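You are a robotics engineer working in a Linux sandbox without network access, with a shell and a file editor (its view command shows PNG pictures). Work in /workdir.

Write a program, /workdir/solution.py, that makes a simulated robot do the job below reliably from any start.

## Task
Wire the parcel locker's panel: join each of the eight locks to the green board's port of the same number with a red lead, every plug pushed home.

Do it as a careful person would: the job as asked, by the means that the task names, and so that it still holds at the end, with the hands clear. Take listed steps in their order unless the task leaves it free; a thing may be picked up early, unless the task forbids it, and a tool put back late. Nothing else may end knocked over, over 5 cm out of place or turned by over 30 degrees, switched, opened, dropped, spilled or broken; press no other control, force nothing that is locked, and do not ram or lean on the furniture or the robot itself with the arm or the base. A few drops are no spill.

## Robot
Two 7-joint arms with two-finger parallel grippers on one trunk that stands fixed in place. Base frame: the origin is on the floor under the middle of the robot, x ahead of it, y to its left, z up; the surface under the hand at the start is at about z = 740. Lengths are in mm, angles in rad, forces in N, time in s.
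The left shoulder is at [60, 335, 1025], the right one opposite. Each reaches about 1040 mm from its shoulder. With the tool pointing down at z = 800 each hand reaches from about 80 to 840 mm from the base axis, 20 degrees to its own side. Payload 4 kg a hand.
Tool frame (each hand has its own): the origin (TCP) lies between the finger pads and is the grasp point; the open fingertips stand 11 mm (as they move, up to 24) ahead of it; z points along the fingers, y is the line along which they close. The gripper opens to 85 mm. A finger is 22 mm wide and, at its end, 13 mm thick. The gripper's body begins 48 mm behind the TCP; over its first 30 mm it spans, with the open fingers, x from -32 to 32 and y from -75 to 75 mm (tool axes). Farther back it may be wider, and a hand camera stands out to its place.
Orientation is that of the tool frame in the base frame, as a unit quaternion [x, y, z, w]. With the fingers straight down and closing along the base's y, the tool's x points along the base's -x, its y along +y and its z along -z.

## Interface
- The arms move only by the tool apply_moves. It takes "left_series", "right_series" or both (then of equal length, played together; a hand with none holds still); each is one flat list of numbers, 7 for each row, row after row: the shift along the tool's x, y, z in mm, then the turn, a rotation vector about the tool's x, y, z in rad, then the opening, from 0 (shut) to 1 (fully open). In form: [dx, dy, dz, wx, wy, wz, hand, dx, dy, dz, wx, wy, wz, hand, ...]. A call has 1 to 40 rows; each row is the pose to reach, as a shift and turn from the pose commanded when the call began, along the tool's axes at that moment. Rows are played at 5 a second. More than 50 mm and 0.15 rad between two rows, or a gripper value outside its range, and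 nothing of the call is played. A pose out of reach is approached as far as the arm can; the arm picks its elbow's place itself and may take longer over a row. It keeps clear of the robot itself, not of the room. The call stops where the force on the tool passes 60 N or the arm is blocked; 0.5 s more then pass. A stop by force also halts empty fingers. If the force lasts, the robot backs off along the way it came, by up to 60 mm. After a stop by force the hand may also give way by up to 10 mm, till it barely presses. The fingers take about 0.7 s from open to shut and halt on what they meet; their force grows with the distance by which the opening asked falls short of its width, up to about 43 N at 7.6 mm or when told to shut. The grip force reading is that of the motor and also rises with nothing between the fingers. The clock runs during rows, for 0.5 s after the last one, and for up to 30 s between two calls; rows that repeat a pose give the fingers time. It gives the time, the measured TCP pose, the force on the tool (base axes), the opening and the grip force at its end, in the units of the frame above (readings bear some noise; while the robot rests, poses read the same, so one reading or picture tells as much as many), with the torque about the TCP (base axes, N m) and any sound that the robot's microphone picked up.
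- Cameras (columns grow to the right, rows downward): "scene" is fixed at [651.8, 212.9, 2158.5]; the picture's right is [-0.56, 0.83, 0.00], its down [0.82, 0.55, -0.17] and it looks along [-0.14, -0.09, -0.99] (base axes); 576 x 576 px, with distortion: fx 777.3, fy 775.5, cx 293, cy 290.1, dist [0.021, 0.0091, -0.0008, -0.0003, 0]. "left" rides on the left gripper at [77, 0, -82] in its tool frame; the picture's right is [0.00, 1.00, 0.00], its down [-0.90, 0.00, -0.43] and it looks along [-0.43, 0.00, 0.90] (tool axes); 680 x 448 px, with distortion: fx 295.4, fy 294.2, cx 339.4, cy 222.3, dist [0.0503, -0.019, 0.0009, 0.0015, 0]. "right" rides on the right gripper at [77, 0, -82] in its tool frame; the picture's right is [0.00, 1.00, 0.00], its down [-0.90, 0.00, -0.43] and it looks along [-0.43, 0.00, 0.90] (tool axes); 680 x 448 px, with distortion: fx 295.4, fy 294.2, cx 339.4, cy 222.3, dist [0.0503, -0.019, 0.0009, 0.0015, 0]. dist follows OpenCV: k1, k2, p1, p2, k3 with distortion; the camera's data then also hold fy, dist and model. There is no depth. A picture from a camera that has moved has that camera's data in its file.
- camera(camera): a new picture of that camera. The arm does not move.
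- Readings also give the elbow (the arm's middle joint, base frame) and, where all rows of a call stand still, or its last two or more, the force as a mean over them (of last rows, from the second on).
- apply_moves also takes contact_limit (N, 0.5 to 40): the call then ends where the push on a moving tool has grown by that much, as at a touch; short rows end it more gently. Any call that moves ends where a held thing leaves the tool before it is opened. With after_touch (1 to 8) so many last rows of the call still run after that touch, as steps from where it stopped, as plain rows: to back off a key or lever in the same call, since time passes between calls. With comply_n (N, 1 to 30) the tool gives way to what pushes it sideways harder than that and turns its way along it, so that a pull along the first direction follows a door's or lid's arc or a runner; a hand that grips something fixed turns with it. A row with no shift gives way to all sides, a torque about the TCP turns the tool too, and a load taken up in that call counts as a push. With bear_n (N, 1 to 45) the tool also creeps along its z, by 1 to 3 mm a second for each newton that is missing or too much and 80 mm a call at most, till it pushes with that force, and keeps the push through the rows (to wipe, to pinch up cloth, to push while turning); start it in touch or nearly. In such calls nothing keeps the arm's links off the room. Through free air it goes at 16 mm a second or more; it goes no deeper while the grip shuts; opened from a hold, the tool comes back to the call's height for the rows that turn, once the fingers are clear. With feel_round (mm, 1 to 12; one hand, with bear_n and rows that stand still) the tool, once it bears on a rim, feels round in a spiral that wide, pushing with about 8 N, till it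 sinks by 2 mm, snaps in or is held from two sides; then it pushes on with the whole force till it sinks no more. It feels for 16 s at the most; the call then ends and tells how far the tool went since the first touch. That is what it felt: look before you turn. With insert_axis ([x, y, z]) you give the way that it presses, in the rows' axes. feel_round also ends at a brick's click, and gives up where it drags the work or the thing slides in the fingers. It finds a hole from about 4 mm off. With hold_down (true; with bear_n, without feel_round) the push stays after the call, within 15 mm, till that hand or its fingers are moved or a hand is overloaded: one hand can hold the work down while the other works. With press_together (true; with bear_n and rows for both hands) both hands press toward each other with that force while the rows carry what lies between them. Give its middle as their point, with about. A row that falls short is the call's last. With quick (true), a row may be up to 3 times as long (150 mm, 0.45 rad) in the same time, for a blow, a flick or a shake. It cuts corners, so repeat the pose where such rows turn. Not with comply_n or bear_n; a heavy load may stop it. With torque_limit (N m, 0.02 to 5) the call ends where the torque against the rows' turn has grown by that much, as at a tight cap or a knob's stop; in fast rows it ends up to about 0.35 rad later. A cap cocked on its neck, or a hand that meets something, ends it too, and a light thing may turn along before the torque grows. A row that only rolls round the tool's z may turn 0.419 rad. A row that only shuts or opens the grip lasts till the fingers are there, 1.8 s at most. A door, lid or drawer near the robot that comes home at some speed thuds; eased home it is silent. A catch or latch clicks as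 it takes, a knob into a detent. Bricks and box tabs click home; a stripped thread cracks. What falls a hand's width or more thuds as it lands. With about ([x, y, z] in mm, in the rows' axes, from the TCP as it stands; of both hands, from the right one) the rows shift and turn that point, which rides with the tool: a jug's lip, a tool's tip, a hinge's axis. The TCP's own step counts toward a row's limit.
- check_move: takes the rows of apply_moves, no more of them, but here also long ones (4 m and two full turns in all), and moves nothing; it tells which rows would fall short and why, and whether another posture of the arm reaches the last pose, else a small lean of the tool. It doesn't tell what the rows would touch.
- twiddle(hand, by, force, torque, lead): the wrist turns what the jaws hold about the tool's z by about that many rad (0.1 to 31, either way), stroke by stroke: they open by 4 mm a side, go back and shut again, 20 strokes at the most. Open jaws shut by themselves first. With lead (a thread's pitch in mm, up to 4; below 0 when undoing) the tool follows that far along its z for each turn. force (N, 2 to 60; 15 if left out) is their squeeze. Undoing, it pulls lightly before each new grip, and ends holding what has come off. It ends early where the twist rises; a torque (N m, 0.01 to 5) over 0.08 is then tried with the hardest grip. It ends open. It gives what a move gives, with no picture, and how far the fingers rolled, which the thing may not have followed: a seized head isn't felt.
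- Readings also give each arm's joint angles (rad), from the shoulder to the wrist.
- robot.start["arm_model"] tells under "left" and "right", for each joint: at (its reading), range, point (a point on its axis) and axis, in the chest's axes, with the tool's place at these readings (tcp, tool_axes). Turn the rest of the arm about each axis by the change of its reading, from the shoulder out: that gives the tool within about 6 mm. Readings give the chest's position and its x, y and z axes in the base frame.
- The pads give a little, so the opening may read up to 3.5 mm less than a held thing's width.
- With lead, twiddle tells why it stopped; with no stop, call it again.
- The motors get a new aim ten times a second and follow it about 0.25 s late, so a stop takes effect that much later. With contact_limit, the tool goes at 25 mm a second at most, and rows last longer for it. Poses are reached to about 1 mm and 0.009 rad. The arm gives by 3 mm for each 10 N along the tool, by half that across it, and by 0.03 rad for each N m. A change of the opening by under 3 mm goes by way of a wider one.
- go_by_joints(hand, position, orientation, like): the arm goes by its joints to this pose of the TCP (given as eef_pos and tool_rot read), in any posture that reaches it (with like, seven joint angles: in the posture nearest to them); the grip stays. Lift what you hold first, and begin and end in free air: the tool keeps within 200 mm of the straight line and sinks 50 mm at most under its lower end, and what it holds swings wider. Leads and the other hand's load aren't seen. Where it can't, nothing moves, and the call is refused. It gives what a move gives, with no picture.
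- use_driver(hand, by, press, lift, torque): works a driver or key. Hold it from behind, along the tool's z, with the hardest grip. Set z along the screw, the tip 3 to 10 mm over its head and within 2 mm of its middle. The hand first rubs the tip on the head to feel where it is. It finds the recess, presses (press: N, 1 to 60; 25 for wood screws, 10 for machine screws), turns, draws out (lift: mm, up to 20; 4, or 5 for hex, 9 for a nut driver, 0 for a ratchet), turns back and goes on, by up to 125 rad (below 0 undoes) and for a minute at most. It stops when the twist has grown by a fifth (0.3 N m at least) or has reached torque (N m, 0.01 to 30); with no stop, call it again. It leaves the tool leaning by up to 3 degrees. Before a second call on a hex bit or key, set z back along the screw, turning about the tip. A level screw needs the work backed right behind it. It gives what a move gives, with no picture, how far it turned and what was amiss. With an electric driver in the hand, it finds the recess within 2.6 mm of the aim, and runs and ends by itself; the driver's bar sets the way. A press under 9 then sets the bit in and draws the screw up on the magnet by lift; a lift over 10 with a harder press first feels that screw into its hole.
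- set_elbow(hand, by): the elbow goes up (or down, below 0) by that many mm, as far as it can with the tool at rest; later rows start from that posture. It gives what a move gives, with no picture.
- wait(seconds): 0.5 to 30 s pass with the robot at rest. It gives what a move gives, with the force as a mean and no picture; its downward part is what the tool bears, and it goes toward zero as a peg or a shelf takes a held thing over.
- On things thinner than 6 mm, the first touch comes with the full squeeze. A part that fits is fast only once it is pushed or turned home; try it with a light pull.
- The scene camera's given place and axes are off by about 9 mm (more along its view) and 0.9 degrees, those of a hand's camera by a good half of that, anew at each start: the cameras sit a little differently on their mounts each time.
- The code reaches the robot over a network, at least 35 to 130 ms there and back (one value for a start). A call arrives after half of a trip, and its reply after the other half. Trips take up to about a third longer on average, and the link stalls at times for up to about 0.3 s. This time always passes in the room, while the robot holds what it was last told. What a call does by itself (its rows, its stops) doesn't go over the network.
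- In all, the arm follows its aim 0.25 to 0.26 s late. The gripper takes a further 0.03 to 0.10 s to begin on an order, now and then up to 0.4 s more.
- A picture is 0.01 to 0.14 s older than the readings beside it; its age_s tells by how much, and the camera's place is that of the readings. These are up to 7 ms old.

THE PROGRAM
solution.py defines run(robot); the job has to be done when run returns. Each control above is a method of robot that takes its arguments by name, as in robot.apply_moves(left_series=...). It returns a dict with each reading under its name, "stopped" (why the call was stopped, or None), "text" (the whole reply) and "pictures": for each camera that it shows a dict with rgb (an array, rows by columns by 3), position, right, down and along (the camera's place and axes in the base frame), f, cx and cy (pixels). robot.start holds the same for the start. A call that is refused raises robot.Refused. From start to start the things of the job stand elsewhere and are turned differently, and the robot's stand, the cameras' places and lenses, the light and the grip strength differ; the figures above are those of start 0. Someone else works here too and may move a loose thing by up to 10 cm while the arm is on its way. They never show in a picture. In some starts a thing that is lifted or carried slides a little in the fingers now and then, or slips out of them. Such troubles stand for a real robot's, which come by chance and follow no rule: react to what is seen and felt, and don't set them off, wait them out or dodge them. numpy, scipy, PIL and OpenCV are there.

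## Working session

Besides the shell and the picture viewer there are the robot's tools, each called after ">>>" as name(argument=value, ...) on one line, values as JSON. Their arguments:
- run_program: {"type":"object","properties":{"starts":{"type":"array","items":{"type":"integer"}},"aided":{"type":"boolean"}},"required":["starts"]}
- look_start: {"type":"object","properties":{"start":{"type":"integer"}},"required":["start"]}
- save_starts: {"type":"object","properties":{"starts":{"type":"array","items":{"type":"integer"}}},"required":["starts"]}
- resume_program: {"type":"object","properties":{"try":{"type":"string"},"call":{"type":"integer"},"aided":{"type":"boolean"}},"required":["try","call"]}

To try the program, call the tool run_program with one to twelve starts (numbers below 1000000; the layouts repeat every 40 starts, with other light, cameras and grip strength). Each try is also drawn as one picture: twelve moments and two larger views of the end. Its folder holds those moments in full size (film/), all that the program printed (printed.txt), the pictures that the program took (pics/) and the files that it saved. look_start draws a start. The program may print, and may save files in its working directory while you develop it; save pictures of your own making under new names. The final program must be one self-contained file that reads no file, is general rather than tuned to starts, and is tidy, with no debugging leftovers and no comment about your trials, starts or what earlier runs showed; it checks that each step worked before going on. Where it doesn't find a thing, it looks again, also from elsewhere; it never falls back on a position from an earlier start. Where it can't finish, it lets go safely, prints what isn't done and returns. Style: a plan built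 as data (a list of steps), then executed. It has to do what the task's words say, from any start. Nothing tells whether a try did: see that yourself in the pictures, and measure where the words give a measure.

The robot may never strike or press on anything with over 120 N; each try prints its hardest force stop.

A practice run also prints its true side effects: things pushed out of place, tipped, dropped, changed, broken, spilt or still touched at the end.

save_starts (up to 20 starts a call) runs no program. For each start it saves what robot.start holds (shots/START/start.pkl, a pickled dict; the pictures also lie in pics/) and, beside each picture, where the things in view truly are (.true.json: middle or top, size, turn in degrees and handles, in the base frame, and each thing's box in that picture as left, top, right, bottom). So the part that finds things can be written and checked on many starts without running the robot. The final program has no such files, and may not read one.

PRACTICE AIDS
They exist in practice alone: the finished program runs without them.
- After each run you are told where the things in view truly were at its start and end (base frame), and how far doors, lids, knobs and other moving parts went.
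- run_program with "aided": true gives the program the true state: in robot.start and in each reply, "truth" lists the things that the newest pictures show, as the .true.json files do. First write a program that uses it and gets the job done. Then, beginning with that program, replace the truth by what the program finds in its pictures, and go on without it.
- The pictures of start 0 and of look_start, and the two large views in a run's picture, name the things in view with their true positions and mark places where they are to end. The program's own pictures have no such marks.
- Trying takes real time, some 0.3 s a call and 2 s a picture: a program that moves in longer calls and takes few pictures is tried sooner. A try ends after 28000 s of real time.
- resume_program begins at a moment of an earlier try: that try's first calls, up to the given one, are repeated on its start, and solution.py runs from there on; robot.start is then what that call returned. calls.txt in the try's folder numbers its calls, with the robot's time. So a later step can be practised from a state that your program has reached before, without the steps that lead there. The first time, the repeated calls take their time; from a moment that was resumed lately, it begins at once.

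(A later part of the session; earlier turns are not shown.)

```bash
cd /workdir && cat src_v8/a_geom.py src_v8/b_panel.py src_v8/c_arms.py
```

```text
"""Wires the parcel locker's panel: one red lead from each lock to the port of the same number.

Lengths are in mm. Once the panel is found, places are given in the bench frame: its origin lies on the
table under the middle of the socket row, x points into the sockets, y to the left and z up.
"""
from collections import namedtuple
from functools import lru_cache
from itertools import combinations, product

import cv2
import numpy as np
from scipy import fft, ndimage, optimize
from scipy.spatial import cKDTree
from scipy.spatial.transform import Rotation

HANDS = ("left", "right")
SIDE = {"left": 1.0, "right": -1.0}
X, Y, Z = np.eye(3)
TABLE_Z = 740.0
FULL_OPENING = 85.0

# The panel's face: where the sockets are along y, and their height over the table.
PORT_Y = {n: 119.0 - 34.0 * (n - 1) for n in range(1, 9)}
LOCK_Y = {1: 361.0, 2: 299.0, 3: 237.0, 4: 175.0, 5: -175.0, 6: -237.0, 7: -299.0, 8: -361.0}
SOCKET_Y = {**{("port", n): y for n, y in PORT_Y.items()}, **{("lock", n): y for n, y in LOCK_Y.items()}}
SOCKET_Z = 36.0
RING_RADIUS = 3.7

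# A plug, along its axis from its middle: the cable's start, the body's ends and the pin's tip.
TAIL, BODY, TIP = -22.5, 14.0, 23.5
PLUG_RADIUS = 6.0

# Low and high corners of what the hand must not touch: the locks, their hasps, the diagram, the printer and the rack.
FURNITURE = np.array([[(0, -395, -50), (300, 395, 81)], [(12, -395, -50), (300, 395, 98)], [(125, -410, -50), (300, 410, 225)],
                      [(-198, 438, -50), (-74, 900, 79)], [(-228, -900, -50), (-52, -474, 85)]], float)


# ---------------------------------------------------------------- geometry

def unit(v):
    v = np.asarray(v, float)
    return v / np.linalg.norm(v, axis=-1, keepdims=True)


def wrap(angle):
    return (angle + np.pi) % (2 * np.pi) - np.pi


def direction(yaw, pitch=0.0):
    yaw, pitch = np.broadcast_arrays(yaw, pitch)
    return np.stack([np.cos(yaw) * np.cos(pitch), np.sin(yaw) * np.cos(pitch), np.sin(pitch)], -1)


def tool_axes(yaw, tilt):
    """Fingers down and leaning by `tilt` towards the heading `yaw`, with the camera behind them."""
    return Rotation.from_euler("ZY", [yaw, -tilt]).as_matrix() @ np.diag([-1.0, 1.0, -1.0])


def box_corners(*spans):
    return np.stack(np.meshgrid(*spans), -1).reshape(-1, 3)


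def furniture_gap(points):
    points = np.reshape(points, (-1, 1, 3))
    return np.maximum(FURNITURE[:, 0] - points, points - FURNITURE[:, 1]).max(-1).min()


class Frame:
    """An upright frame, by its origin and yaw in the base frame."""

    def __init__(self, x=0.0, y=0.0, z=0.0, yaw=0.0):
        self.values = np.array([x, y, z, yaw], float)
        self.origin, self.yaw = self.values[:3], float(yaw)
        self.axes = Rotation.from_euler("z", yaw).as_matrix()

    def to_base(self, x, y, z):
        return self.origin + np.stack(np.broadcast_arrays(x, y, z), -1) @ self.axes.T

    def shifted(self, x, y, yaw=0.0):
        return Frame(*self.to_base(x, y, 0.0), self.yaw + yaw)

    def local(self, position, axes):
        return (np.asarray(position, float) - self.origin) @ self.axes, self.axes.T @ axes


class View:
    """An undistorted picture with its camera; `mount` corrects the camera's turn and place in its own axes."""

    def __init__(self, picture, mount=np.zeros(6), frame=Frame()):
        self.matrix = np.array([[picture["f"], 0, picture["cx"]],
                                [0, picture.get("fy", picture["f"]), picture["cy"]], [0, 0, 1]], float)
        raw = np.ascontiguousarray(picture["rgb"]).astype(np.float32)
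        height, width = raw.shape[:2]
        x, y = cv2.initUndistortRectifyMap(self.matrix, np.array(picture.get("dist", np.zeros(5)), float), None,
                                           self.matrix, (width, height), cv2.CV_32FC1)
        self.rgb = np.maximum(cv2.remap(raw, x, y, cv2.INTER_CUBIC, borderMode=cv2.BORDER_REPLICATE), 0)
        self.clear = ((x > 1) & (x < width - 2) & (y > 1) & (y < height - 2)).astype(np.float32)
        u, _, vt = np.linalg.svd(np.array([picture["right"], picture["down"], picture["along"]], float).T)
        self.given = frame.local(picture["position"], u @ vt)
        self.set_mount(mount)

    def set_mount(self, mount):
        position, axes = self.given
        self.position, self.axes = position + axes @ mount[3:], axes @ Rotation.from_rotvec(mount[:3]).as_matrix()

    def project(self, points):
        c = (np.asarray(points, float) - self.position) @ (self.axes @ self.matrix.T)
        return np.clip(c[..., :2] / np.maximum(c[..., 2:], 1e-3), -3000, 3000)

    def sample(self, points, image, cubic=False):
        """An image's values at a two-dimensional array of points; zero outside it."""
        pixels = self.project(points).astype(np.float32)
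        return cv2.remap(image, pixels, None, cv2.INTER_CUBIC if cubic else cv2.INTER_LINEAR)

    def level(self, image, xs, ys, z):
        """An image as it falls on an even grid at the height z, rows along x and columns along y."""
        grid = np.array([[0, xs[1] - xs[0], xs[0]], [ys[1] - ys[0], 0, ys[0]], [0, 0, z]], float)
        grid[:, 2] -= self.position
        return cv2.warpPerspective(image, self.matrix @ self.axes.T @ grid, (len(ys), len(xs)),
                                   flags=cv2.INTER_LINEAR | cv2.WARP_INVERSE_MAP)

    def hide(self, corners):
        """Marks what a convex thing with these corners covers as not seen."""
        cv2.fillConvexPoly(self.clear, cv2.convexHull(self.project(corners).round().astype(np.int32)), 0)

    def hide_fingers(self, position, axes, opening):
        half, tip = opening / 2, finger_length(opening)
        for side in (-1, 1):
            for spans in (((-12, 12), (half - 1.5, half + 11), (tip - 42, tip + 0.5)),
                          ((-20, 20), (half - 3, half + 34), (-62, tip - 42))):
                self.hide(position + (box_corners(*spans) * [1, side, 1]) @ axes.T)
        self.hide(position + box_corners((-32, 32), (-75, 75), (-62, -55)) @ axes.T)


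def finger_length(opening):
    """How far the fingertips stand ahead of the grasp point."""
    return float(np.interp(opening, [0, 13, 30, 50, 70, 85], [24.3, 24.3, 23.3, 21.0, 16.3, 11.0]))


# ---------------------------------------------------------------- finding the panel

def face_pattern(y, z):
    """Rough brightness and greenness of the panel's face at a grid of places."""
    grey, green = np.full(y.shape, 0.15, np.float32), np.zeros(y.shape, np.float32)

    def box(middle, half, low, high):
        return (abs(y - middle) < half) & (z - SOCKET_Z > low) & (z - SOCKET_Z < high)

    board = box(0, 139, -27, 42)
    grey[board], green[board] = 0.25, 1.0
    for middle in PORT_Y.values():
        grey[box(middle, 5, 14, 29)], green[box(middle, 5, 14, 29)] = 0.6, 0.4
    for middle in LOCK_Y.values():
        grey[box(middle, 26.5, -27, 44)] = 0.6
        grey[box(middle, 22, 14, 40)] = 0.9
    for middle in SOCKET_Y.values():
        grey[box(middle, 9, -9, 9)], green[box(middle, 9, -9, 9)] = 0.15, 0.1
    return np.dstack([grey, green])


def face_channels(view):
    rgb = cv2.GaussianBlur(view.rgb, (0, 0), 0.8)
    green = (rgb[..., 1] - rgb[..., 0]) / (rgb[..., 1] + rgb[..., 0] + 25)
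    return np.dstack([np.log(rgb.mean(2) / 100 + 0.2), green, view.clear]).astype(np.float32)


def slide_pattern(view, channels, panel, pattern, step, reach):
    """Correlation of the picture with the face's pattern, for shifts up to `reach` along the panel."""
    y = -388 - reach + step * np.arange(pattern.shape[1] + 2 * int(reach / step))
    values = view.sample(panel.to_base(0.0, *np.meshgrid(y, np.arange(12, 78, step))), channels)
    seen = (values[..., 2] > 0.99).astype(np.float32)
    ones = np.ones(pattern.shape[:2], np.float32)
    size = fft.next_fast_len(len(y), True)

    def total(a, b):
        spectrum = (fft.rfft(a, size) * np.conj(fft.rfft(b, size))).sum(0)
        return fft.irfft(spectrum, size)[:a.shape[1] - b.shape[1] + 1].astype(float)

    count = np.maximum(total(seen, ones), 1.0)
    score = 0.0
    for c in range(2):
        a, b = values[..., c] * seen, pattern[..., c]
        sum_a, sum_b = total(a, ones), total(seen, b)
        spread = (total(a * a, ones) - sum_a ** 2 / count) * (total(seen, b * b) - sum_b ** 2 / count)
        score = score + 0.5 * (total(a, b) - sum_a * sum_b / count) / np.sqrt(np.maximum(spread, 1.0))
    return score * np.minimum(1.0, count / (0.35 * ones.size))


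def search_panel(views, around, depths, yaws, step, reach):
    """The best-fitting panel among those shifted and turned from `around`, with its score."""
    pattern = face_pattern(*np.meshgrid(np.arange(-388, 388, step), np.arange(12, 78, step)))
    pattern = cv2.GaussianBlur(pattern, (0, 0), 0.7)
    channels = [face_channels(view) for view in views]
    best = (around, -1.0)
    for yaw in yaws:
        for depth in depths:
            panel = around.shifted(depth, 0.0, yaw)
            score = np.mean([slide_pattern(v, c, panel, pattern, step, reach) for v, c in zip(views, channels)], 0)
            if score.max() > best[1]:
                best = (panel.shifted(0.0, score.argmax() * step - reach), score.max())
    return best


def find_panel(views):
    """The bench frame, searched over the whole table ahead, and how well the panel's face fits there."""
    ahead = Frame(650.0, 0.0, TABLE_Z)
    panel, _ = search_panel(views, ahead, np.arange(-240, 241, 12), np.radians(np.arange(-18, 19, 2)), 6.0, 300)
    return search_panel(views, panel, np.arange(-12, 13, 3), np.radians(np.arange(-2, 2.1, 0.5)), 3.0, 15)


def find_ring(view, image, panel, y, reach):
    """Pixel of the bright ring of the socket near y, or None. A wide search also asks for its dark square."""
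    step, half = 0.25, (12.0 if reach > 4 else 6.0)
    dy, dz = np.meshgrid(*2 * [np.arange(-half, half + step / 2, step)])
    model = np.exp(-0.5 * ((np.hypot(dy, dz) - RING_RADIUS) / 0.7) ** 2) + 0.6 * (np.maximum(abs(dy), abs(dz)) > 9)
    dy, dz = np.meshgrid(*2 * [np.arange(-half - reach, half + reach + step / 2, step)])
    points = panel.to_base(0.0, y + dy, SOCKET_Z + dz)
    if view.sample(points[::8, ::8], view.clear).min() < 0.99:
        return None
    score = cv2.matchTemplate(view.sample(points, image, cubic=True), model.astype(np.float32), cv2.TM_CCOEFF_NORMED)
    row, col = np.unravel_index(np.argmax(score), score.shape)
    if score[row, col] < 0.55 or not (0 < row < len(score) - 1 and 0 < col < len(score) - 1):
        return None

    def peak(a, b, c):
        return 0.5 * (a - c) / (a - 2 * b + c)

    dy = (col + peak(*score[row, col - 1:col + 2])) * step - reach
    dz = (row + peak(*score[row - 1:row + 2, col])) * step - reach
    return view.project(panel.to_base(0.0, y + dy, SOCKET_Z + dz))


def find_rings(view, panel, reach):
    """[(y, pixel)] of the sockets that the picture shows large enough."""
    image, found = np.log(view.rgb[..., 1] + 15), []
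    for y in SOCKET_Y.values():
        corners = view.project(panel.to_base(0.0, y + np.array([0, 1, 0]), SOCKET_Z + np.array([0, 0, 1])))
        if np.linalg.svd(corners[1:] - corners[0])[1].min() > 0.6:
            pixel = find_ring(view, image, panel, y, reach)
            if pixel is not None:
                found.append((y, pixel))
    return found


def fit_mounts(sightings, panel):
    """Panel, both cameras' mounts and the median miss, from rings seen at many turns: [(hand, view, rings)]."""
    def unpack(x):
        return Frame(*x[:4]), {"left": x[4:10], "right": x[10:16]}

    def misses(x):
        model, mounts = unpack(x)
        out = []
        for hand, view, rings in sightings:
            view.set_mount(mounts[hand])
            sockets = model.to_base(0.0, [y for y, _ in rings], SOCKET_Z)
            out.append((view.project(sockets) - [pixel for _, pixel in rings]).ravel())
        return np.concatenate(out)

    weak = np.tile([5.0] * 3 + [0.01] * 3, 2)
    fit = optimize.least_squares(lambda x: np.r_[misses(x), x[4:] * weak, 0.3 * (x[2] - TABLE_Z)],
                                 np.r_[panel.values, np.zeros(12)],
                                 loss="soft_l1", f_scale=0.3, x_scale=np.r_[1, 1, 1, 0.005, 0.025 / weak])
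    return (*unpack(fit.x), float(np.median(abs(misses(fit.x)))))


def calibrate(shots, panel):
    """The exact bench frame and the cameras' mounts from [(hand, view)], or None if these don't settle them."""
    for reach in (10.0, 5.0, 2.0):
        sightings = []
        for hand, view in shots:
            near = search_panel([view], panel, np.arange(-21, 22, 3), [0.0], 3.0, 15)[0] if reach > 5 else panel
            rings = find_rings(view, near, reach)
            if rings:
                sightings.append((hand, view, rings))
        if not sightings:
            return None
        panel, mounts, miss = fit_mounts(sightings, panel)
        for hand, view in shots:
            view.set_mount(mounts[hand])
    enough = all(sum(len(rings) > 1 for h, _, rings in sightings if h == hand) >= 3 for hand in HANDS)
    return (panel, mounts) if enough and miss < 0.35 else None


# ---------------------------------------------------------------- moving

SHOULDER = np.array([60.0, 335.0, 1025.0])
UPPER_ARM, FOREARM, WRIST_TO_TCP = 421.0, 314.0, 310.0
# The posture for the work, with the elbow up and the wrist turned over, so that the hand can roll far both ways.
POSTURE = np.array([-0.3, 0.6, -0.8, 1.7, -2.5, -1.0, -0.6])
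POSTURE_PLAY = np.array([1.4, 0.8, 0.9, 1.2, 1.0, 0.9, 1.5])


class Arms:
    """Absolute moves of both hands, in `frame`, on top of the robot's relative rows."""

    def __init__(self, robot):
        self.robot, self.reply = robot, robot.start
        self.frame = Frame()
        self.heard = ""
        self.commanded = {hand: self.reading(hand) for hand in HANDS}
        self.grip = {hand: min(self.opening(hand), FULL_OPENING) for hand in HANDS}
        self.mount = {hand: np.zeros(6) for hand in HANDS}
        self.lens = {hand: (robot.start["pictures"][hand]["position"] - position) @ axes
                     for hand, (position, axes) in self.commanded.items()}

    def reading(self, hand):
        return (np.array(self.reply[hand + "_eef_pos"], float),
                Rotation.from_quat(self.reply[hand + "_tool_rot"]).as_matrix())

    def pose(self, hand):
        return self.frame.local(*self.reading(hand))

    def aim(self, hand):
        return self.frame.local(*self.commanded[hand])

    def opening(self, hand):
        return float(self.reply[hand + "_opening"])

    def force(self, hand):
        return np.array(self.reply[hand + "_wrist_force"], float) @ self.frame.axes

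    def listen(self, reply):
        self.heard += " " + str(reply.get("heard") or "")
        return reply

    def rest(self):
        """Lets the arms come to a standstill, so that a picture agrees with the pose that is given for it."""
        self.reply = self.listen(self.robot.wait(seconds=0.6))

    def look(self, hand, frame=None):
        frame = frame or self.frame
        view = View(self.listen(self.robot.camera(camera=hand))["pictures"][hand], self.mount[hand], frame)
        view.hide_fingers(*frame.local(*self.reading(hand)), self.opening(hand))
        return view

    def eye(self, hand, x, y, z, yaw=0.0, tilt=0.0):
        """The waypoint that puts the open hand's camera at a place; the angles are in degrees."""
        axes = tool_axes(np.radians(yaw), np.radians(tilt))
        return np.array([x, y, z], float) - axes @ self.lens[hand], axes, FULL_OPENING

    def strain(self, hand, position, axes):
        """Zero for an easy pose; grows as the arm nears its full stretch or fold, or its wrist nears a limit."""
        tool = self.frame.axes @ axes[:, 2]
        span = self.frame.to_base(*position) - WRIST_TO_TCP * tool - SHOULDER * [1, SIDE[hand], 1]
        length = np.linalg.norm(span)
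        bend = np.arccos(np.clip((length ** 2 + FOREARM ** 2 - UPPER_ARM ** 2) / (2 * length * FOREARM), -1, 1))
        forearm = direction(np.arctan2(span[1], span[0]), np.arcsin(span[2] / length) - bend)
        wrist = np.arccos(np.clip(forearm @ tool, -1, 1)) * (1 if tool[:2] @ unit(span[:2]) < np.hypot(*forearm[:2]) else -1)
        roll = SIDE[hand] * (np.arctan2(-axes[1, 0], -axes[0, 0]) + self.frame.yaw - np.arctan2(span[1], span[0]))
        excess = np.array([(length - 690) / 15, (280 - length) / 12, (0.35 - wrist) / 0.1, (roll - 2.3) / 0.15, (-2.9 - roll) / 0.15])
        return float(np.sum(excess.clip(0) ** 2))

    def samples(self, hand, waypoints, step):
        """Poses and openings, one a row, through waypoints (position, axes, opening); None keeps a value."""
        (position, axes), grip = self.commanded[hand], self.grip[hand]
        out = []
        for to_position, to_axes, to_grip in waypoints:
            to_position = position if to_position is None else self.frame.to_base(*to_position)
            to_axes = axes if to_axes is None else self.frame.axes @ to_axes
            grip = grip if to_grip is None else to_grip
            turn = Rotation.from_matrix(axes.T @ to_axes).as_rotvec()
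            count = int(np.ceil(max(np.linalg.norm(to_position - position) / step,
                                    np.linalg.norm(turn) / min(0.13, step / 200), 1e-3)))
            for k in np.arange(1, count + 1) / count:
                out.append((position + k * (to_position - position),
                            axes @ Rotation.from_rotvec(k * turn).as_matrix(), grip))
            position, axes = to_position, to_axes
        return out

    def move(self, paths, step=45.0, **options):
        """Plays {hand: waypoints}; returns why the robot stopped early, or None."""
        samples = {hand: self.samples(hand, waypoints, step) for hand, waypoints in paths.items()}
        length = max(len(s) for s in samples.values())
        samples = {hand: s + s[-1:] * (length - len(s)) for hand, s in samples.items()}
        for first in range(0, length, 40):
            series = {}
            for hand, poses in samples.items():
                position, axes = self.commanded[hand]
                rows = [[*axes.T @ (p - position), *Rotation.from_matrix(axes.T @ a).as_rotvec(), g / FULL_OPENING]
                        for p, a, g in poses[first:first + 40]]
                series[hand + "_series"] = [float(x) for x in np.ravel(rows)]
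            try:
                self.reply = self.listen(self.robot.apply_moves(**series, **options))
            except self.robot.Refused as refusal:
                return f"refused: {refusal}"
            stopped = self.reply["stopped"] or ("out of reach" if "out of reach" in self.reply["text"] else None)
            for hand, poses in samples.items():
                position, axes, self.grip[hand] = poses[first:first + 40][-1]
                at, turned = self.reading(hand)
                if np.linalg.norm(at - position) > 15 or Rotation.from_matrix(axes.T @ turned).magnitude() > 0.08:
                    stopped = stopped or "fell short"
                self.commanded[hand] = (position, axes)
            if stopped or "bear_n" in options:
                self.commanded.update({hand: self.reading(hand) for hand in samples})
                return stopped
        return None

    def unwind(self, hand, waypoint):
        """Goes to a waypoint in free air by the joints, into the working posture."""
        position, axes, _ = waypoint
        try:
            self.reply = self.listen(self.robot.go_by_joints(
                hand=hand, position=self.frame.to_base(*position).tolist(),
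                orientation=Rotation.from_matrix(self.frame.axes @ axes).as_quat().tolist(), like=POSTURE.tolist()))
        except self.robot.Refused:
            return False
        self.commanded[hand] = self.reading(hand)
        return True

    def twisted(self, hand):
        return bool(np.any(abs(self.reply[hand + "_joint angles"] - POSTURE) > POSTURE_PLAY))
```

View /workdir/v/a.png

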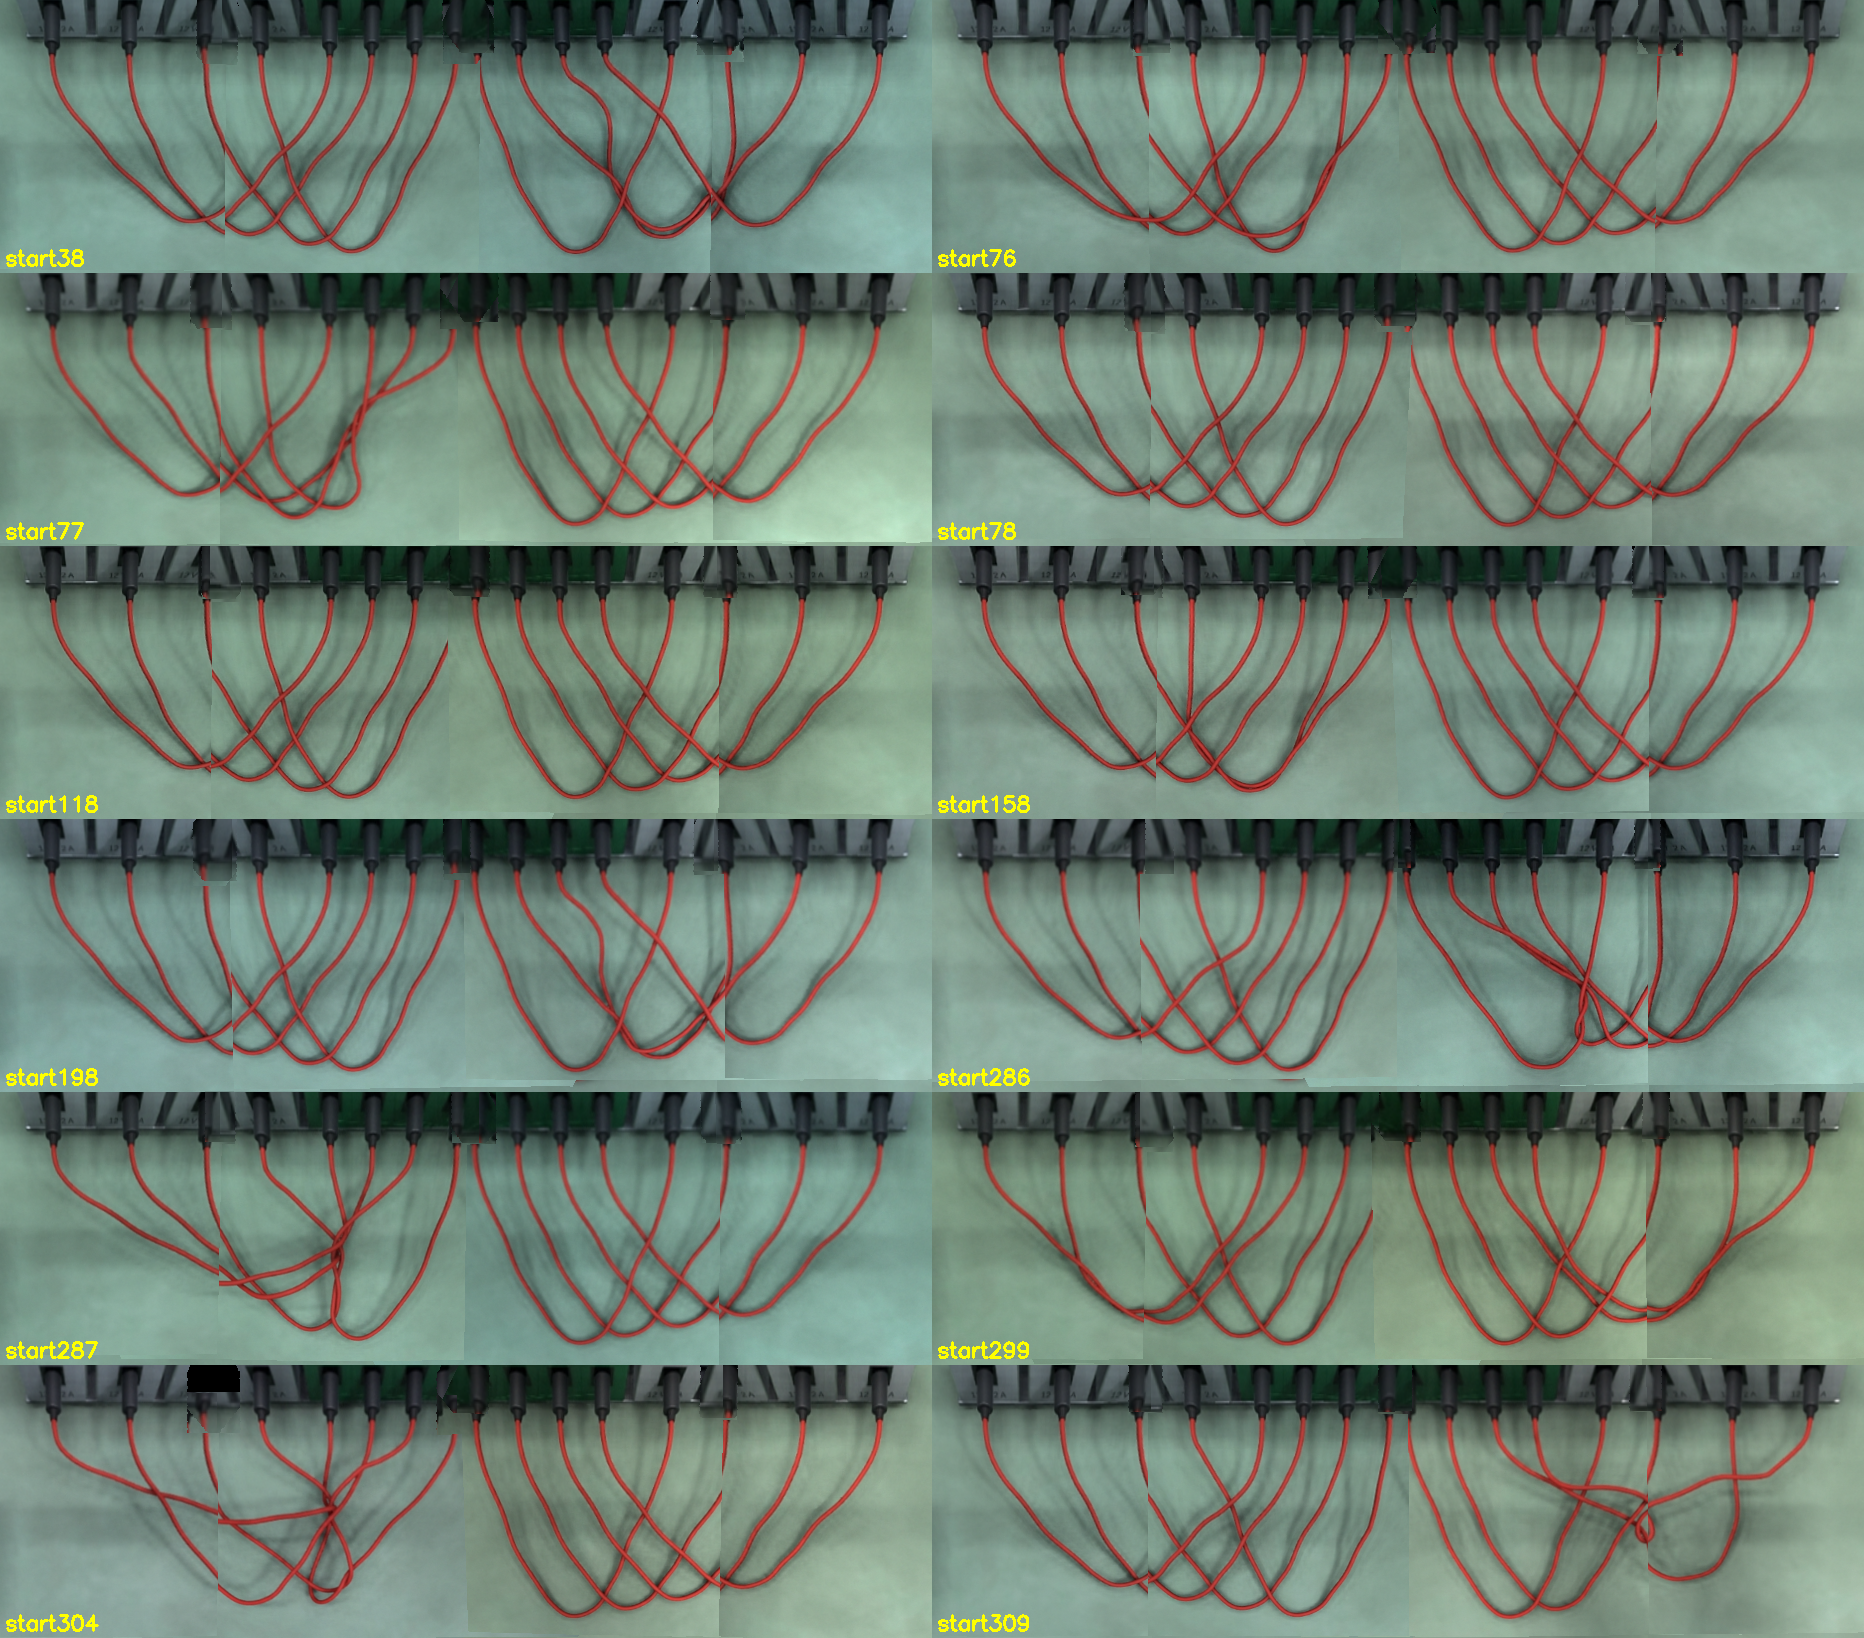

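```bash
cd /workdir && cat src_v8/g_grasp.py src_v8/h_plan.py
```

```text
# ---------------------------------------------------------------- choosing a grasp

# What the fingers close on: a plug, or a piece of its cable.
Spot = namedtuple("Spot", "middle axis radius")
# The shut fingers come down `entry` away from the spot and slide there over it, which combs hanging cables aside.
# They then open by `opening`, `shift` along the spot and `side` across it. `risk` is the clutter's share of `cost`.
Grasp = namedtuple("Grasp", "cost risk spot hand yaw tilt shift side opening entry")
FINGER_HALF_WIDTH, FINGER_THICKNESS = 11.0, 13.0
# What the opening reads on a plug and on a cable.
PLUG_WIDTH, CABLE_WIDTH = 13.0, 3.0
GRIP_SHIFT, SKIM_Z = -5.0, 14.5


@lru_cache(None)
def hand_points(opening):
    """Points on the outside of the gripper, its camera and the wrist, in the tool frame."""
    half, tip = opening / 2, finger_length(opening)
    rings = [(11, half + 13, tip), (12, half + 17, tip - 20), (20, half + 26, tip - 45), (20, 58, -38),
             (22, 70, -50), (32, 45, -52), (32, 72, -70), (45, 45, -85), (55, 55, -190)]
    return np.vstack([box_corners([-x, 0, x], [-y, 0, y], [z]) for x, y, z in rings] + [box_corners([60, 95], [-22, 22], [-75])])


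def furniture_cost(position, axes, opening):
    return max(0.0, (5 - furniture_gap(position + hand_points(opening) @ axes.T)) / 2) ** 2


def heading_of(thing):
    return float(np.arctan2(thing.axis[1], thing.axis[0]))


def lying(spot):
    return spot.middle[2] < spot.radius + 2.5


def pitch_of(spot):
    return 0.0 if lying(spot) or spot.radius < PLUG_RADIUS else float(np.arcsin(spot.axis[2]))


def floor_of(spot):
    """How low the fingertips go beside the spot."""
    return 0.0 if lying(spot) else max(0.0, spot.middle[2] - PLUG_RADIUS)


def skim_of(spot):
    """How low the shut fingertips can pass over the spot."""
    return max(SKIM_Z, spot.middle[2] + spot.radius + 1.5 + BODY * abs(spot.axis[2]))


def grasp_pose(grasp, floor=None):
    """The tool's pose with the fingertips on both sides of the spot and their lower edge at the height `floor`."""
    spot, axes = grasp.spot, tool_axes(grasp.yaw, grasp.tilt)
    tips = spot.middle + grasp.shift * spot.axis + grasp.side * axes[:, 1]
    tips[2] = (floor_of(spot) if floor is None else floor) + FINGER_HALF_WIDTH * abs(np.sin(grasp.tilt))
    return tips - finger_length(PLUG_WIDTH) * axes[:, 2], axes


def seen_from(places, yaws, clutter):
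    """How far the clutter lies ahead of each place and to its left."""
    offsets = clutter.place[:, :2] - places[..., None, :2]
    cos, sin = np.cos(yaws)[..., None], np.sin(yaws)[..., None]
    return offsets[..., 0] * cos + offsets[..., 1] * sin, offsets[..., 1] * cos - offsets[..., 0] * sin


def finger_risk(spot, clutter, own, tips, yaw, openings):
    """Risk that open fingers, let down at each of `tips`, land on something or get more than the spot."""
    ahead, left = seen_from(tips, yaw, clutter)
    radius, height, half = clutter.radius, clutter.place[:, 2], openings[:, None] / 2
    along, across = abs(ahead) - FINGER_HALF_WIDTH - radius, abs(left)
    gap = np.maximum(along, np.maximum(half - across, across - half - FINGER_THICKNESS) - radius)
    raised = height > spot.middle[2] + 3
    landing = np.where(radius > 2.5, 7.0, np.where(raised, 5.5, 4.0)) * np.clip((3.0 - gap) / 3.0, 0, 1.5) ** 2
    pinching = np.where(radius > 2.5, 25.0, 12.0) * np.clip((2.0 - along) / 3.0, 0, 1) * (across < half + radius)
    on_nose = 10.0 * raised * (across < 6) * (ahead > 0) * (ahead < TIP + 8) * (spot.radius == PLUG_RADIUS)
    counts = height + radius > floor_of(spot) - 1
    return (landing * counts).max(-1, initial=0) + (np.maximum(pinching, on_nose) * counts * ~own).max(-1, initial=0)


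def spread_risk(spot, clutter, tips, yaw, openings):
    """Risk in how far the open fingers, which widen towards the hand, push the hanging clutter aside."""
    ahead, left = seen_from(tips, yaw, clutter)
    top = clutter.place[:, 2] + clutter.radius - floor_of(spot)
    up = top - 2 - 0.17 * ahead
    push = clutter.radius + np.minimum(np.interp(up, [20, 39], [12, 20]) - abs(ahead + 0.18 * top),
                                       np.interp(up, [0, 20, 33, 39], [13, 17, 22, 36]) + openings[:, None] / 2 - abs(left))
    return (1.5 * (push.clip(0) / clutter.give) ** 2).max(-1, initial=0)


def push_risk(clutter, starts, stops, yaw):
    """Risk in how far shut fingers push the clutter as they slide from each start to its stop."""
    enter, leave = 0.0, 1.0
    for first, last, half in zip(seen_from(starts, yaw, clutter), seen_from(stops, yaw, clutter), (12.0, 18.0)):
        travel = np.where(abs(first - last) < 1e-6, 1e-6, first - last)
        a, b = (first - half - clutter.radius) / travel, (first + half + clutter.radius) / travel
        enter, leave = np.maximum(enter, np.minimum(a, b)), np.minimum(leave, np.maximum(a, b))
    push = (1 - enter) * np.linalg.norm(stops - starts, axis=-1)[..., None] + 6
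    return ((enter < leave) * 2.0 * (push / clutter.give) ** 2).max(-1, initial=0)


def comb_entry(spot, clutter, tips, yaw):
    """(risk, entry) of the best place near `tips` to let the shut fingers down between the hanging cables.

    Combing towards the panel costs most, as it takes the plug along to where it is harder to reach.
    """
    entries = box_corners(*2 * [np.arange(-48.0, 49, 6)], [0])
    ahead, left = seen_from(tips + entries, yaw, clutter)
    gap = np.maximum(abs(ahead) - FINGER_HALF_WIDTH, abs(left) - FINGER_THICKNESS - 2)
    if spot.radius == PLUG_RADIUS:
        gap = np.minimum(gap, np.maximum(abs(ahead - BODY) - BODY - 1, abs(left) - PLUG_RADIUS))
    landing = 14.0 * (np.clip((5.0 - gap + clutter.radius) / 6.0, 0, 1) ** 2).max(-1, initial=0)
    length = np.linalg.norm(entries, axis=1)
    towards_panel = (-entries[:, 0] - 8).clip(0)
    risks = (landing + push_risk(clutter, tips + entries, tips, yaw) + 0.06 * length + 0.2 * (length > 0)
             + (towards_panel / 8) ** 2 + 20 * (tips[0] + entries[:, 0] > max(-36.0, tips[0])))
    return risks.min(), entries[risks.argmin()]


def grips(spot, clutter, own):
    """The best way to put the fingers round the spot, for each of a few turns of the hand."""
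    skim, close = skim_of(spot), np.linalg.norm(clutter.place[:, :2] - spot.middle[:2], axis=1)
    low = (close < 50) & (own | (clutter.place[:, 2] < skim + 4))
    in_reach, hanging = clutter.where(low), clutter.where((close < 110) & ~own & (clutter.place[:, 2] + clutter.radius > skim))
    if spot.radius == PLUG_RADIUS:
        shifts, sides, openings = box_corners([-10.0, -7.5, GRIP_SHIFT, -2.5], np.arange(-6.0, 7, 2), [18.0, 21, 25, 30, 36]).T
        turns, plain = [0, -12, 12, -24, 24], 0.06 * (shifts - GRIP_SHIFT) ** 2 + 0.08 * abs(sides) + 0.03 * abs(openings - 25)
    else:
        shifts, sides, openings = box_corners([0.0], np.arange(-4.0, 5, 2), [12.0, 16, 20]).T
        turns, plain = [0, 180], 0.08 * abs(sides) + 0.03 * abs(openings - 16)
    found = []
    for turn in np.radians(turns):
        yaw = heading_of(spot) + turn
        tips = spot.middle + shifts[:, None] * spot.axis + sides[:, None] * direction(yaw + np.pi / 2)
        risks = finger_risk(spot, in_reach, own[low], tips, yaw, openings) + spread_risk(spot, hanging, tips, yaw, openings)
        k = (plain + risks).argmin()
        combing, entry = comb_entry(spot, hanging, tips[k], yaw)
        risk = risks[k] + combing + (pitch_of(spot) / 0.17) ** 2
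        found.append(Grasp(risk + plain[k] + 12 * np.sin(turn) ** 2, risk, spot, None, yaw, None,
                           shifts[k], sides[k], openings[k], entry))
    return found


def plug_grips(scene, index):
    clutter = scene.clutter
    return grips(Spot(*scene.ends[index].plug, PLUG_RADIUS), clutter, (clutter.end == index) & (clutter.arc < 16))


def pose_cost(arms, hand, position, axes):
    return arms.strain(hand, position, axes) + max(0.0, (20 - SIDE[hand] * position[1]) / 90) ** 2


def choose_grasp(arms, options, socket=None):
    """The grip, hand and tilt that are easiest; if a socket is named, also for putting the plug in there."""
    best = None
    for grip in sorted(options, key=lambda g: g.cost):
        for hand, tilt in product(HANDS, np.radians([6, 10, 15, 20])):
            cost = grip.cost + 25 * (tilt - 0.1) ** 2 + 0.2 * wrap(grip.yaw) ** 2
            if best and cost > best.cost:
                continue
            grasp = grip._replace(hand=hand, yaw=wrap(grip.yaw), tilt=tilt + np.clip(pitch_of(grip.spot), -0.3, 0.3))
            position, axes = grasp_pose(grasp)
            tight = max(furniture_cost(position + entry, axes, grip.opening) for entry in (0.0, grip.entry))
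            cost += tight + pose_cost(arms, hand, position, axes)
            if socket:
                home = grasp_pose(grasp._replace(spot=Spot(*seated(socket), PLUG_RADIUS), yaw=0.0, tilt=tilt, side=0.0))
                cost += furniture_cost(*home, grip.opening) + pose_cost(arms, hand, *home)
            if best is None or cost < best.cost:
                best = grasp._replace(cost=cost, risk=grip.risk + tight)
    return best


def berth_risk(clutter, middles, yaws):
    """How hard a plug would be to take from each of these places on the table."""
    ahead, left = seen_from(middles, yaws, clutter)
    gap = np.maximum(abs(ahead - 3) - 22, abs(left) - 24) - clutter.radius
    weight = np.where(clutter.place[:, 2] > SKIM_Z + 6, 5.0, np.where(clutter.radius > 2.5, 14.0, 10.0))
    astray = np.maximum.reduce([middles[..., 0] + 55, -265 - middles[..., 0], abs(middles[..., 1]) - 375]).clip(0)
    return ((weight * np.clip((8 - gap) / 20, 0, 1)).max(-1, initial=0) + (astray / 8) ** 2
            + 2 * np.clip(abs(wrap(yaws)) - 0.7, 0, 1.5))


def free_berth(scene, index, place, yaw):
    """A place on the table near `place` where this plug can lie free, within its cable's reach."""
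    middles = place * [1, 1, 0] + box_corners(*2 * [np.arange(-130.0, 131, 10)], [PLUG_RADIUS])
    clutter = scene.clutter.where(scene.clutter.end != index).near(place, 230)
    risks = berth_risk(clutter, middles, np.full(len(middles), yaw)) + np.linalg.norm((middles - place)[:, :2], axis=1) / 40
    if scene.anchor(index):
        risks += (np.linalg.norm(middles - seated(scene.anchor(index)).middle, axis=1) - 270).clip(0)
    return middles[risks.argmin()]


def trail(chain, ways):
    """Where a chain's last two links come to lie when its first is drawn along each of these ways; a short one is stiff."""
    lengths = np.linalg.norm(np.diff(chain, axis=0), axis=1)
    links = np.repeat(chain[:, None], len(ways), 1)
    for share in np.linspace(0, 1, 13)[1:]:
        links[0] = chain[0] + share * ways
        for k, length in enumerate(lengths):
            links[k + 1] = links[k] + length * unit(links[k + 1] - links[k] + 1e-9)
    stiff = np.interp(lengths[:-1].sum(), [50, 90], [1, 0])
    return stiff * (chain[-2:, None] + ways) + (1 - stiff) * links[-2:]


def choose_pull(arms, scene, index, penalty, least):
    """(cost, grasp, way, plug) of the best way to pinch this plug's cable and draw the plug to a freer place."""
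    plug, course, clutter = scene.ends[index].plug, scene.courses[index], scene.clutter
    others = clutter.where(clutter.end != index).near(plug.middle, 170)
    options = []
    for k in range(1, 21, 2):
        spot = Spot(course[k], unit(course[k - 1] - course[k + 1]), CABLE_RADIUS)
        own = (clutter.end == index) & (abs(clutter.arc - k * STRIDE) < 28) & (clutter.arc >= 0)
        grasp = choose_grasp(arms, grips(spot, clutter, own))
        turns, lengths, _ = box_corners(np.radians(np.arange(-90, 91, 30)), np.linspace(least, 125, 4), [0]).T
        ways = lengths[:, None] * direction(heading_of(spot) + np.pi + turns)
        start = spot.middle + grasp.entry
        stops = start + ways
        tails, tips = trail(np.vstack([course[k::-1], plug.middle + TIP * plug.axis]) * [1, 1, 0], grasp.entry + ways)
        middles, axes = (tails + tips) / 2 + PLUG_RADIUS * Z, unit(tips - tails)
        tall = clutter.where((clutter.end != index) & (clutter.place[:, 2] + clutter.radius > SKIM_Z)).near(start, 160)
        astray = np.maximum.reduce([stops[:, 0] + 75, -325 - stops[:, 0], abs(stops[:, 1]) - 365]).clip(0)
        costs = (grasp.cost + penalty(spot) + 0.12 * k + lengths / 100 + 0.6 * turns ** 2 + (astray / 6) ** 2
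                 + push_risk(tall, start, stops, grasp.yaw) + berth_risk(others, middles, np.arctan2(axes[:, 1], axes[:, 0]))
                 + 8 * np.clip(1 - np.linalg.norm(middles - plug.middle, axis=1) / 25, 0, 1))
        if scene.anchor(index):
            slack = CABLE_LENGTH - k * STRIDE - 30
            costs += (np.linalg.norm(stops - seated(scene.anchor(index)).middle, axis=1) - slack).clip(0)
        n = costs.argmin()
        options.append((costs[n], grasp, ways[n], Plug(middles[n], axes[n])))
    return min(options, key=lambda option: option[0])


# ---------------------------------------------------------------- choosing the next steps

# A lead goes through shapes: as it lies, with one plug in, with both. A move puts in a plug and leads from one to the next.
Move = namedtuple("Move", "before after index plug socket cost")
Task = namedtuple("Task", "lead shapes moves")
# The spots of failed grasps and of pinches, where plugs lay when they were drawn, and the sockets whose plugs were pressed.
History = namedtuple("History", "spent drawn pressed")
RISKY = 8.0


def counterpart(socket):
    return ("port" if socket[0] == "lock" else "lock"), socket[1]


def loop_of(number):
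    """The likely shape of a wired lead."""
    plugs = seated(("lock", number)), seated(("port", number))
    first, second = (plug.middle + TAIL * X for plug in plugs)
    share = np.linspace(0, 1, 50)[:, None]
    sweep = 0.46 * np.sqrt(CABLE_LENGTH ** 2 - np.sum((second - first) ** 2)) * np.sin(np.pi * share) ** 0.8
    return shape_of(first + share * (second - first) - sweep * X - 32 * (1 - abs(2 * share - 1)) * Z, *plugs)


def half_loop(socket, plug):
    """The likely course of a lead with one end in the socket, and the pose that its other plug then takes.

    The cable keeps the kink at its middle and forms a V; the plug swings round, and is pushed or drawn a little.
    """
    tail = seated(socket).middle + TAIL * X
    start, arms = (tail - 44 * X) * [1, 1, 0], np.array([174.0, 208.0])
    way = unit(plug.middle * [1, 1, 0] - start)
    middle = start + way * min(np.linalg.norm(plug.middle * [1, 1, 0] - start), 350)

    def kink():
        span = max(np.linalg.norm(middle - start), 40)
        along = (arms[0] ** 2 - arms[1] ** 2 + span ** 2) / (2 * span)
        return start + along * way + np.sqrt(max(arms[0] ** 2 - along ** 2, 0)) * np.cross(Z, way) * np.sign(way[1])

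    axis = unit(middle - kink())
    end = middle + axis * max(0.0, 27 - 0.095 * np.linalg.norm((middle - tail)[:2]))
    corners = np.array([tail, start + 28 * Z, kink() + 2 * Z, end + TAIL * axis + 2 * Z])
    arcs = np.r_[0, np.cumsum(np.linalg.norm(np.diff(corners, axis=0), axis=1))]
    course = np.transpose([np.interp(np.linspace(0, arcs[-1], 50), arcs, column) for column in corners.T])
    return ndimage.gaussian_filter1d(course, 3, axis=0, mode="nearest"), Plug(end + PLUG_RADIUS * Z, axis)


def shape_of(course, *plugs):
    """Points on a lead's cable and on the flanks of its plugs."""
    flanks = box_corners(np.arange(-14.0, 15, 7), [-5, 5], [0])
    return np.vstack([course] + [middle + flanks @ [axis, np.cross(Z, axis), Z] for middle, axis in plugs])


def hindrance(plug, shape):
    """Roughly the risk that a lead of this shape adds to taking the plug: most where it lies low or is stiffly held."""
    offsets, across = shape - plug.middle, np.cross(Z, plug.axis)
    gap = np.maximum(abs(offsets[:, :2] @ plug.axis[:2] - 2) - 18, abs(offsets @ across) - 20)
    weights = np.interp(shape[:, 2], [12, 22], [8.0, 3.5]) + np.interp(shape[:, 0], [-75, -40, -28], [0, 3, 18]) * (shape[:, 2] > 22)
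    return float(np.max(weights * np.clip((10 - gap) / 24, 0, 1)))


def meets(first, second):
    return cKDTree(first[:, :2]).query(second[:, :2], distance_upper_bound=6.0)[0].min() < 6.0


def lies_on(first, second):
    distances, nearest = cKDTree(second[:, :2]).query(first[:, :2])
    return bool(np.any((distances < 4.5) & (first[:, 2] > second[nearest, 2] + 2.5)))


def snagging(move, shape, other, loose):
    """The cost of taking a loose lead from under another, and of carrying it over that one, which hooks the two."""
    if loose:
        return 2.0 * lies_on(other, shape)
    way = np.linspace(move.plug.middle, seated(move.socket).middle + TAIL * X, 40)
    return meets(shape, other) * (0.4 + 1.6 * meets(way, other))


def first_moves(tasks, present_risk):
    """Yields (move, task, cost of the best order of all moves that begins with it).

    `present_risk` rates a move that can be made now; what the other leads' shapes do not explain of it stays with it.
    """
    sizes, priced = [len(task.shapes) for task in tasks], []
    for i, task in enumerate(tasks):
        for move in task.moves:
            risk = extra = np.zeros([1] * len(tasks))
            for j, other in enumerate(tasks):
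                if j != i:
                    along = [-1 if axis == j else 1 for axis in range(len(tasks))]
                    risk = risk + np.reshape([hindrance(move.plug, shape) for shape in other.shapes], along)
                    if move.before == 0 and sizes[i] == 4:
                        extra = extra + np.reshape([snagging(move, task.shapes[0], shape, k == 0 and sizes[j] == 4)
                                                    for k, shape in enumerate(other.shapes)], along)
            if move.before == 0:
                risk = risk + max(0.0, present_risk(move) - risk.flat[0])
            priced.append((i, move, np.take(move.cost + risk + 0.1 * risk ** 2 + extra, 0, i)))
    left = np.full(sizes, np.inf)
    left.flat[-1] = 0.0
    for _ in range(2 * len(tasks)):
        for i, move, cost in priced:
            stages = np.moveaxis(left, i, 0)
            stages[move.before] = np.minimum(stages[move.before], cost + stages[move.after])
    for i, move, cost in priced:
        if move.before == 0:
            yield move, tasks[i], cost.flat[0] + np.take(left, move.after, i).flat[0]


class Planner:
    """Turns a scene into the list of steps that comes next."""

    def __init__(self, arms, scene, history):
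        self.arms, self.scene, self.history = arms, scene, history
        self.loose = {i: end.plug for i, end in enumerate(scene.ends) if end.socket is None}
        self.grips = {i: plug_grips(scene, i) for i in self.loose}
        self.hooks = {i: scene.hooks(i) for i in self.loose}
        self.grasps = {}

    def steps(self, further_looks):
        return self.wiring() or (further_looks and self.correcting(further_looks > 2)) or self.pressing()

    def penalty(self, spot):
        """The cost of taking hold again where that was tried before."""
        gaps = [np.linalg.norm(spot.middle - spent.middle) for spent in self.history.spent if spent.radius == spot.radius]
        return np.interp(gaps, [9, 9 + 3.5 * spot.radius], [RISKY + 0.5, 0.0]).sum()

    def grasp(self, move):
        index, socket = move.index, move.socket
        if (index, socket) not in self.grasps:
            grasp = choose_grasp(self.arms, self.grips[index], socket)
            penalty = self.penalty(grasp.spot)
            self.grasps[index, socket] = grasp._replace(cost=grasp.cost + penalty, risk=grasp.risk + penalty)
        return self.grasps[index, socket]

    def shape(self, lead):
        return shape_of(np.vstack([self.scene.courses[i][:HALF_WAY + 1] for i in lead.ends]),
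                        *(self.scene.ends[i].plug for i in lead.ends))

    def left_to_right(self, lead):
        """A loose lead's ends in the order in which they go into the panel without a twist in the cable."""
        first, second = (self.loose[i] for i in lead.ends)
        if lead.course is None:
            winding = np.cross(first.axis + second.axis, first.middle - second.middle)[2]
        else:
            steps = np.vstack([-first.axis, np.diff(lead.course[::3], axis=0), second.axis])
            winding = wrap(np.diff(np.arctan2(steps[:, 1], steps[:, 0]))).sum() + heading_of(first) - heading_of(second)
        return lead.ends if winding > 0 else lead.ends[::-1]

    def begun_task(self, lead):
        """What is left to do for a lead with a plug in a socket."""
        for index in set(lead.ends) & set(self.loose):
            anchor = self.scene.anchor(index)
            if anchor and counterpart(anchor) not in self.scene.filled:
                move = Move(0, 1, index, self.loose[index], counterpart(anchor), 0.0)
                return Task(lead, [self.shape(lead), loop_of(anchor[1])], [move])
        return Task(lead, [self.shape(lead)], [])

    def loose_task(self, lead, number):
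        """The two ways of wiring a lock with a loose lead."""
        ends = self.left_to_right(lead)
        sockets = sorted((("lock", number), ("port", number)), key=SOCKET_Y.get, reverse=True)
        shapes, moves = [self.shape(lead)], []
        for side in (1, -1):
            (first, second), (socket, other) = ends[::side], sockets[::side]
            course, swung = half_loop(socket, self.loose[second])
            apart = side * (SOCKET_Y[socket] - self.loose[second].middle[1])
            cramped = np.array([(110 - apart) / 40, (swung.middle[0] + 50) / 18, (abs(swung.middle[1]) - 385) / 14])
            hauled = [np.linalg.norm(self.scene.courses[first][k] - seated(socket).middle) - k * STRIDE for k in self.hooks[first]]
            dragged = np.linalg.norm(swung.middle - self.loose[second].middle) / 30 + max([0.0] + hauled) / 20
            moves += [Move(0, len(shapes), first, self.loose[first], socket, np.sum(cramped.clip(0, 3.2) ** 2) + dragged),
                      Move(len(shapes), 3, second, swung, other, 0.0)]
            shapes.append(shape_of(course, seated(socket), swung))
        return Task(lead, shapes + [loop_of(number)], moves)

    def remoteness(self, lead, number):
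        """The cost of taking a loose lead sideways to a lock; it is higher for a lead that is hooked round another."""
        way = (sum(self.loose[i].middle[1] for i in lead.ends) - LOCK_Y[number] - PORT_Y[number]) / 2
        return (way / (40 if self.hooks[lead.ends[0]] else 80)) ** 2

    def allotments(self):
        """Yields (cost, tasks) for the loose leads matched to the nearest free locks, and with any two neighbours swapped."""
        leads = [lead for lead in self.scene.leads if set(lead.ends) <= set(self.loose)]
        numbers = [n for n in LOCK_Y if not {("lock", n), ("port", n)} & self.scene.filled]
        costs = np.reshape([[self.remoteness(lead, n) for lead in leads] for n in numbers], (len(numbers), len(leads)))
        rows, nearest = optimize.linear_sum_assignment(costs)
        for k in range(max(len(rows), 1)):
            columns = nearest.copy()
            if k:
                columns[[k - 1, k]] = nearest[[k, k - 1]]
            yield costs[rows, columns].sum(), [self.loose_task(leads[c], numbers[r]) for r, c in zip(rows, columns)]

    def wiring(self):
        """Puts in the plug that begins the best order of all that is left, or first draws it to a freer place."""
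        begun = [self.begun_task(lead) for lead in self.scene.leads if not set(lead.ends) <= set(self.loose)]
        options = []
        for cost, tasks in self.allotments():
            for move, task, total in first_moves(begun + tasks, lambda move: min(self.grasp(move).cost, 14)):
                doubt = 2 * max(0.0, CERTAIN - task.lead.margin) - 0.3 if len(task.moves) == 1 else 0.0
                options.append((cost + total + doubt + 0.05 * min(self.grasp(move).cost, 14), move))
        if not options:
            return []
        _, move = min(options, key=lambda option: option[0])
        grasp = self.grasp(move)
        if grasp.risk > RISKY:
            tried = sum(np.linalg.norm(move.plug.middle - place) < 40 for place in self.history.drawn)
            cost, pinch, way, plug = choose_pull(self.arms, self.scene, move.index, self.penalty, 35 + 30 * min(tried, 2))
            if cost + 2 * tried < grasp.risk + 2:
                return [("approach", move.index, pinch), ("grip",), ("slide_out",), ("draw", way, plug), ("let_go",)]
        return [("approach", move.index, grasp), ("take_aim",), ("grip",), ("slide_out",), ("lift",),
                ("insert", move.socket), ("let_go",)]

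    def seated_grasp(self, socket):
        index = self.scene.at(socket)
        return index, choose_grasp(self.arms, plug_grips(self.scene, index)[:1])

    def correcting(self, last_resort):
        """Takes out a plug whose lead cannot join a lock to its own port; best one whose other end can then stay."""
        scene, wrong = self.scene, []
        for socket in scene.filled:
            index = scene.at(socket)
            lead, anchor = scene.lead_of(index), scene.anchor(index)
            if (lead and (last_resort or lead.margin > CERTAIN and lead.cost < UNPAIRED) and not scene.wired(socket[1])
                    and (anchor or counterpart(socket) in scene.filled)):
                wrong.append((bool(anchor) and counterpart(anchor) not in scene.filled, socket))
        if not wrong:
            return []
        _, socket = max(wrong)
        return [("approach", *self.seated_grasp(socket)), ("grip",), ("unplug", socket), ("lay_down",)]

    def pressing(self):
        """Pushes home a plug that stands out of its socket."""
        for socket in sorted(self.scene.filled):
            presses = self.history.pressed.count(socket)
            if presses < 2 and self.scene.slipped(socket, 2.0 if presses else 0.0):
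                return [("approach", *self.seated_grasp(socket)), ("grip",), ("press", socket), ("let_go",)]
        return []
```

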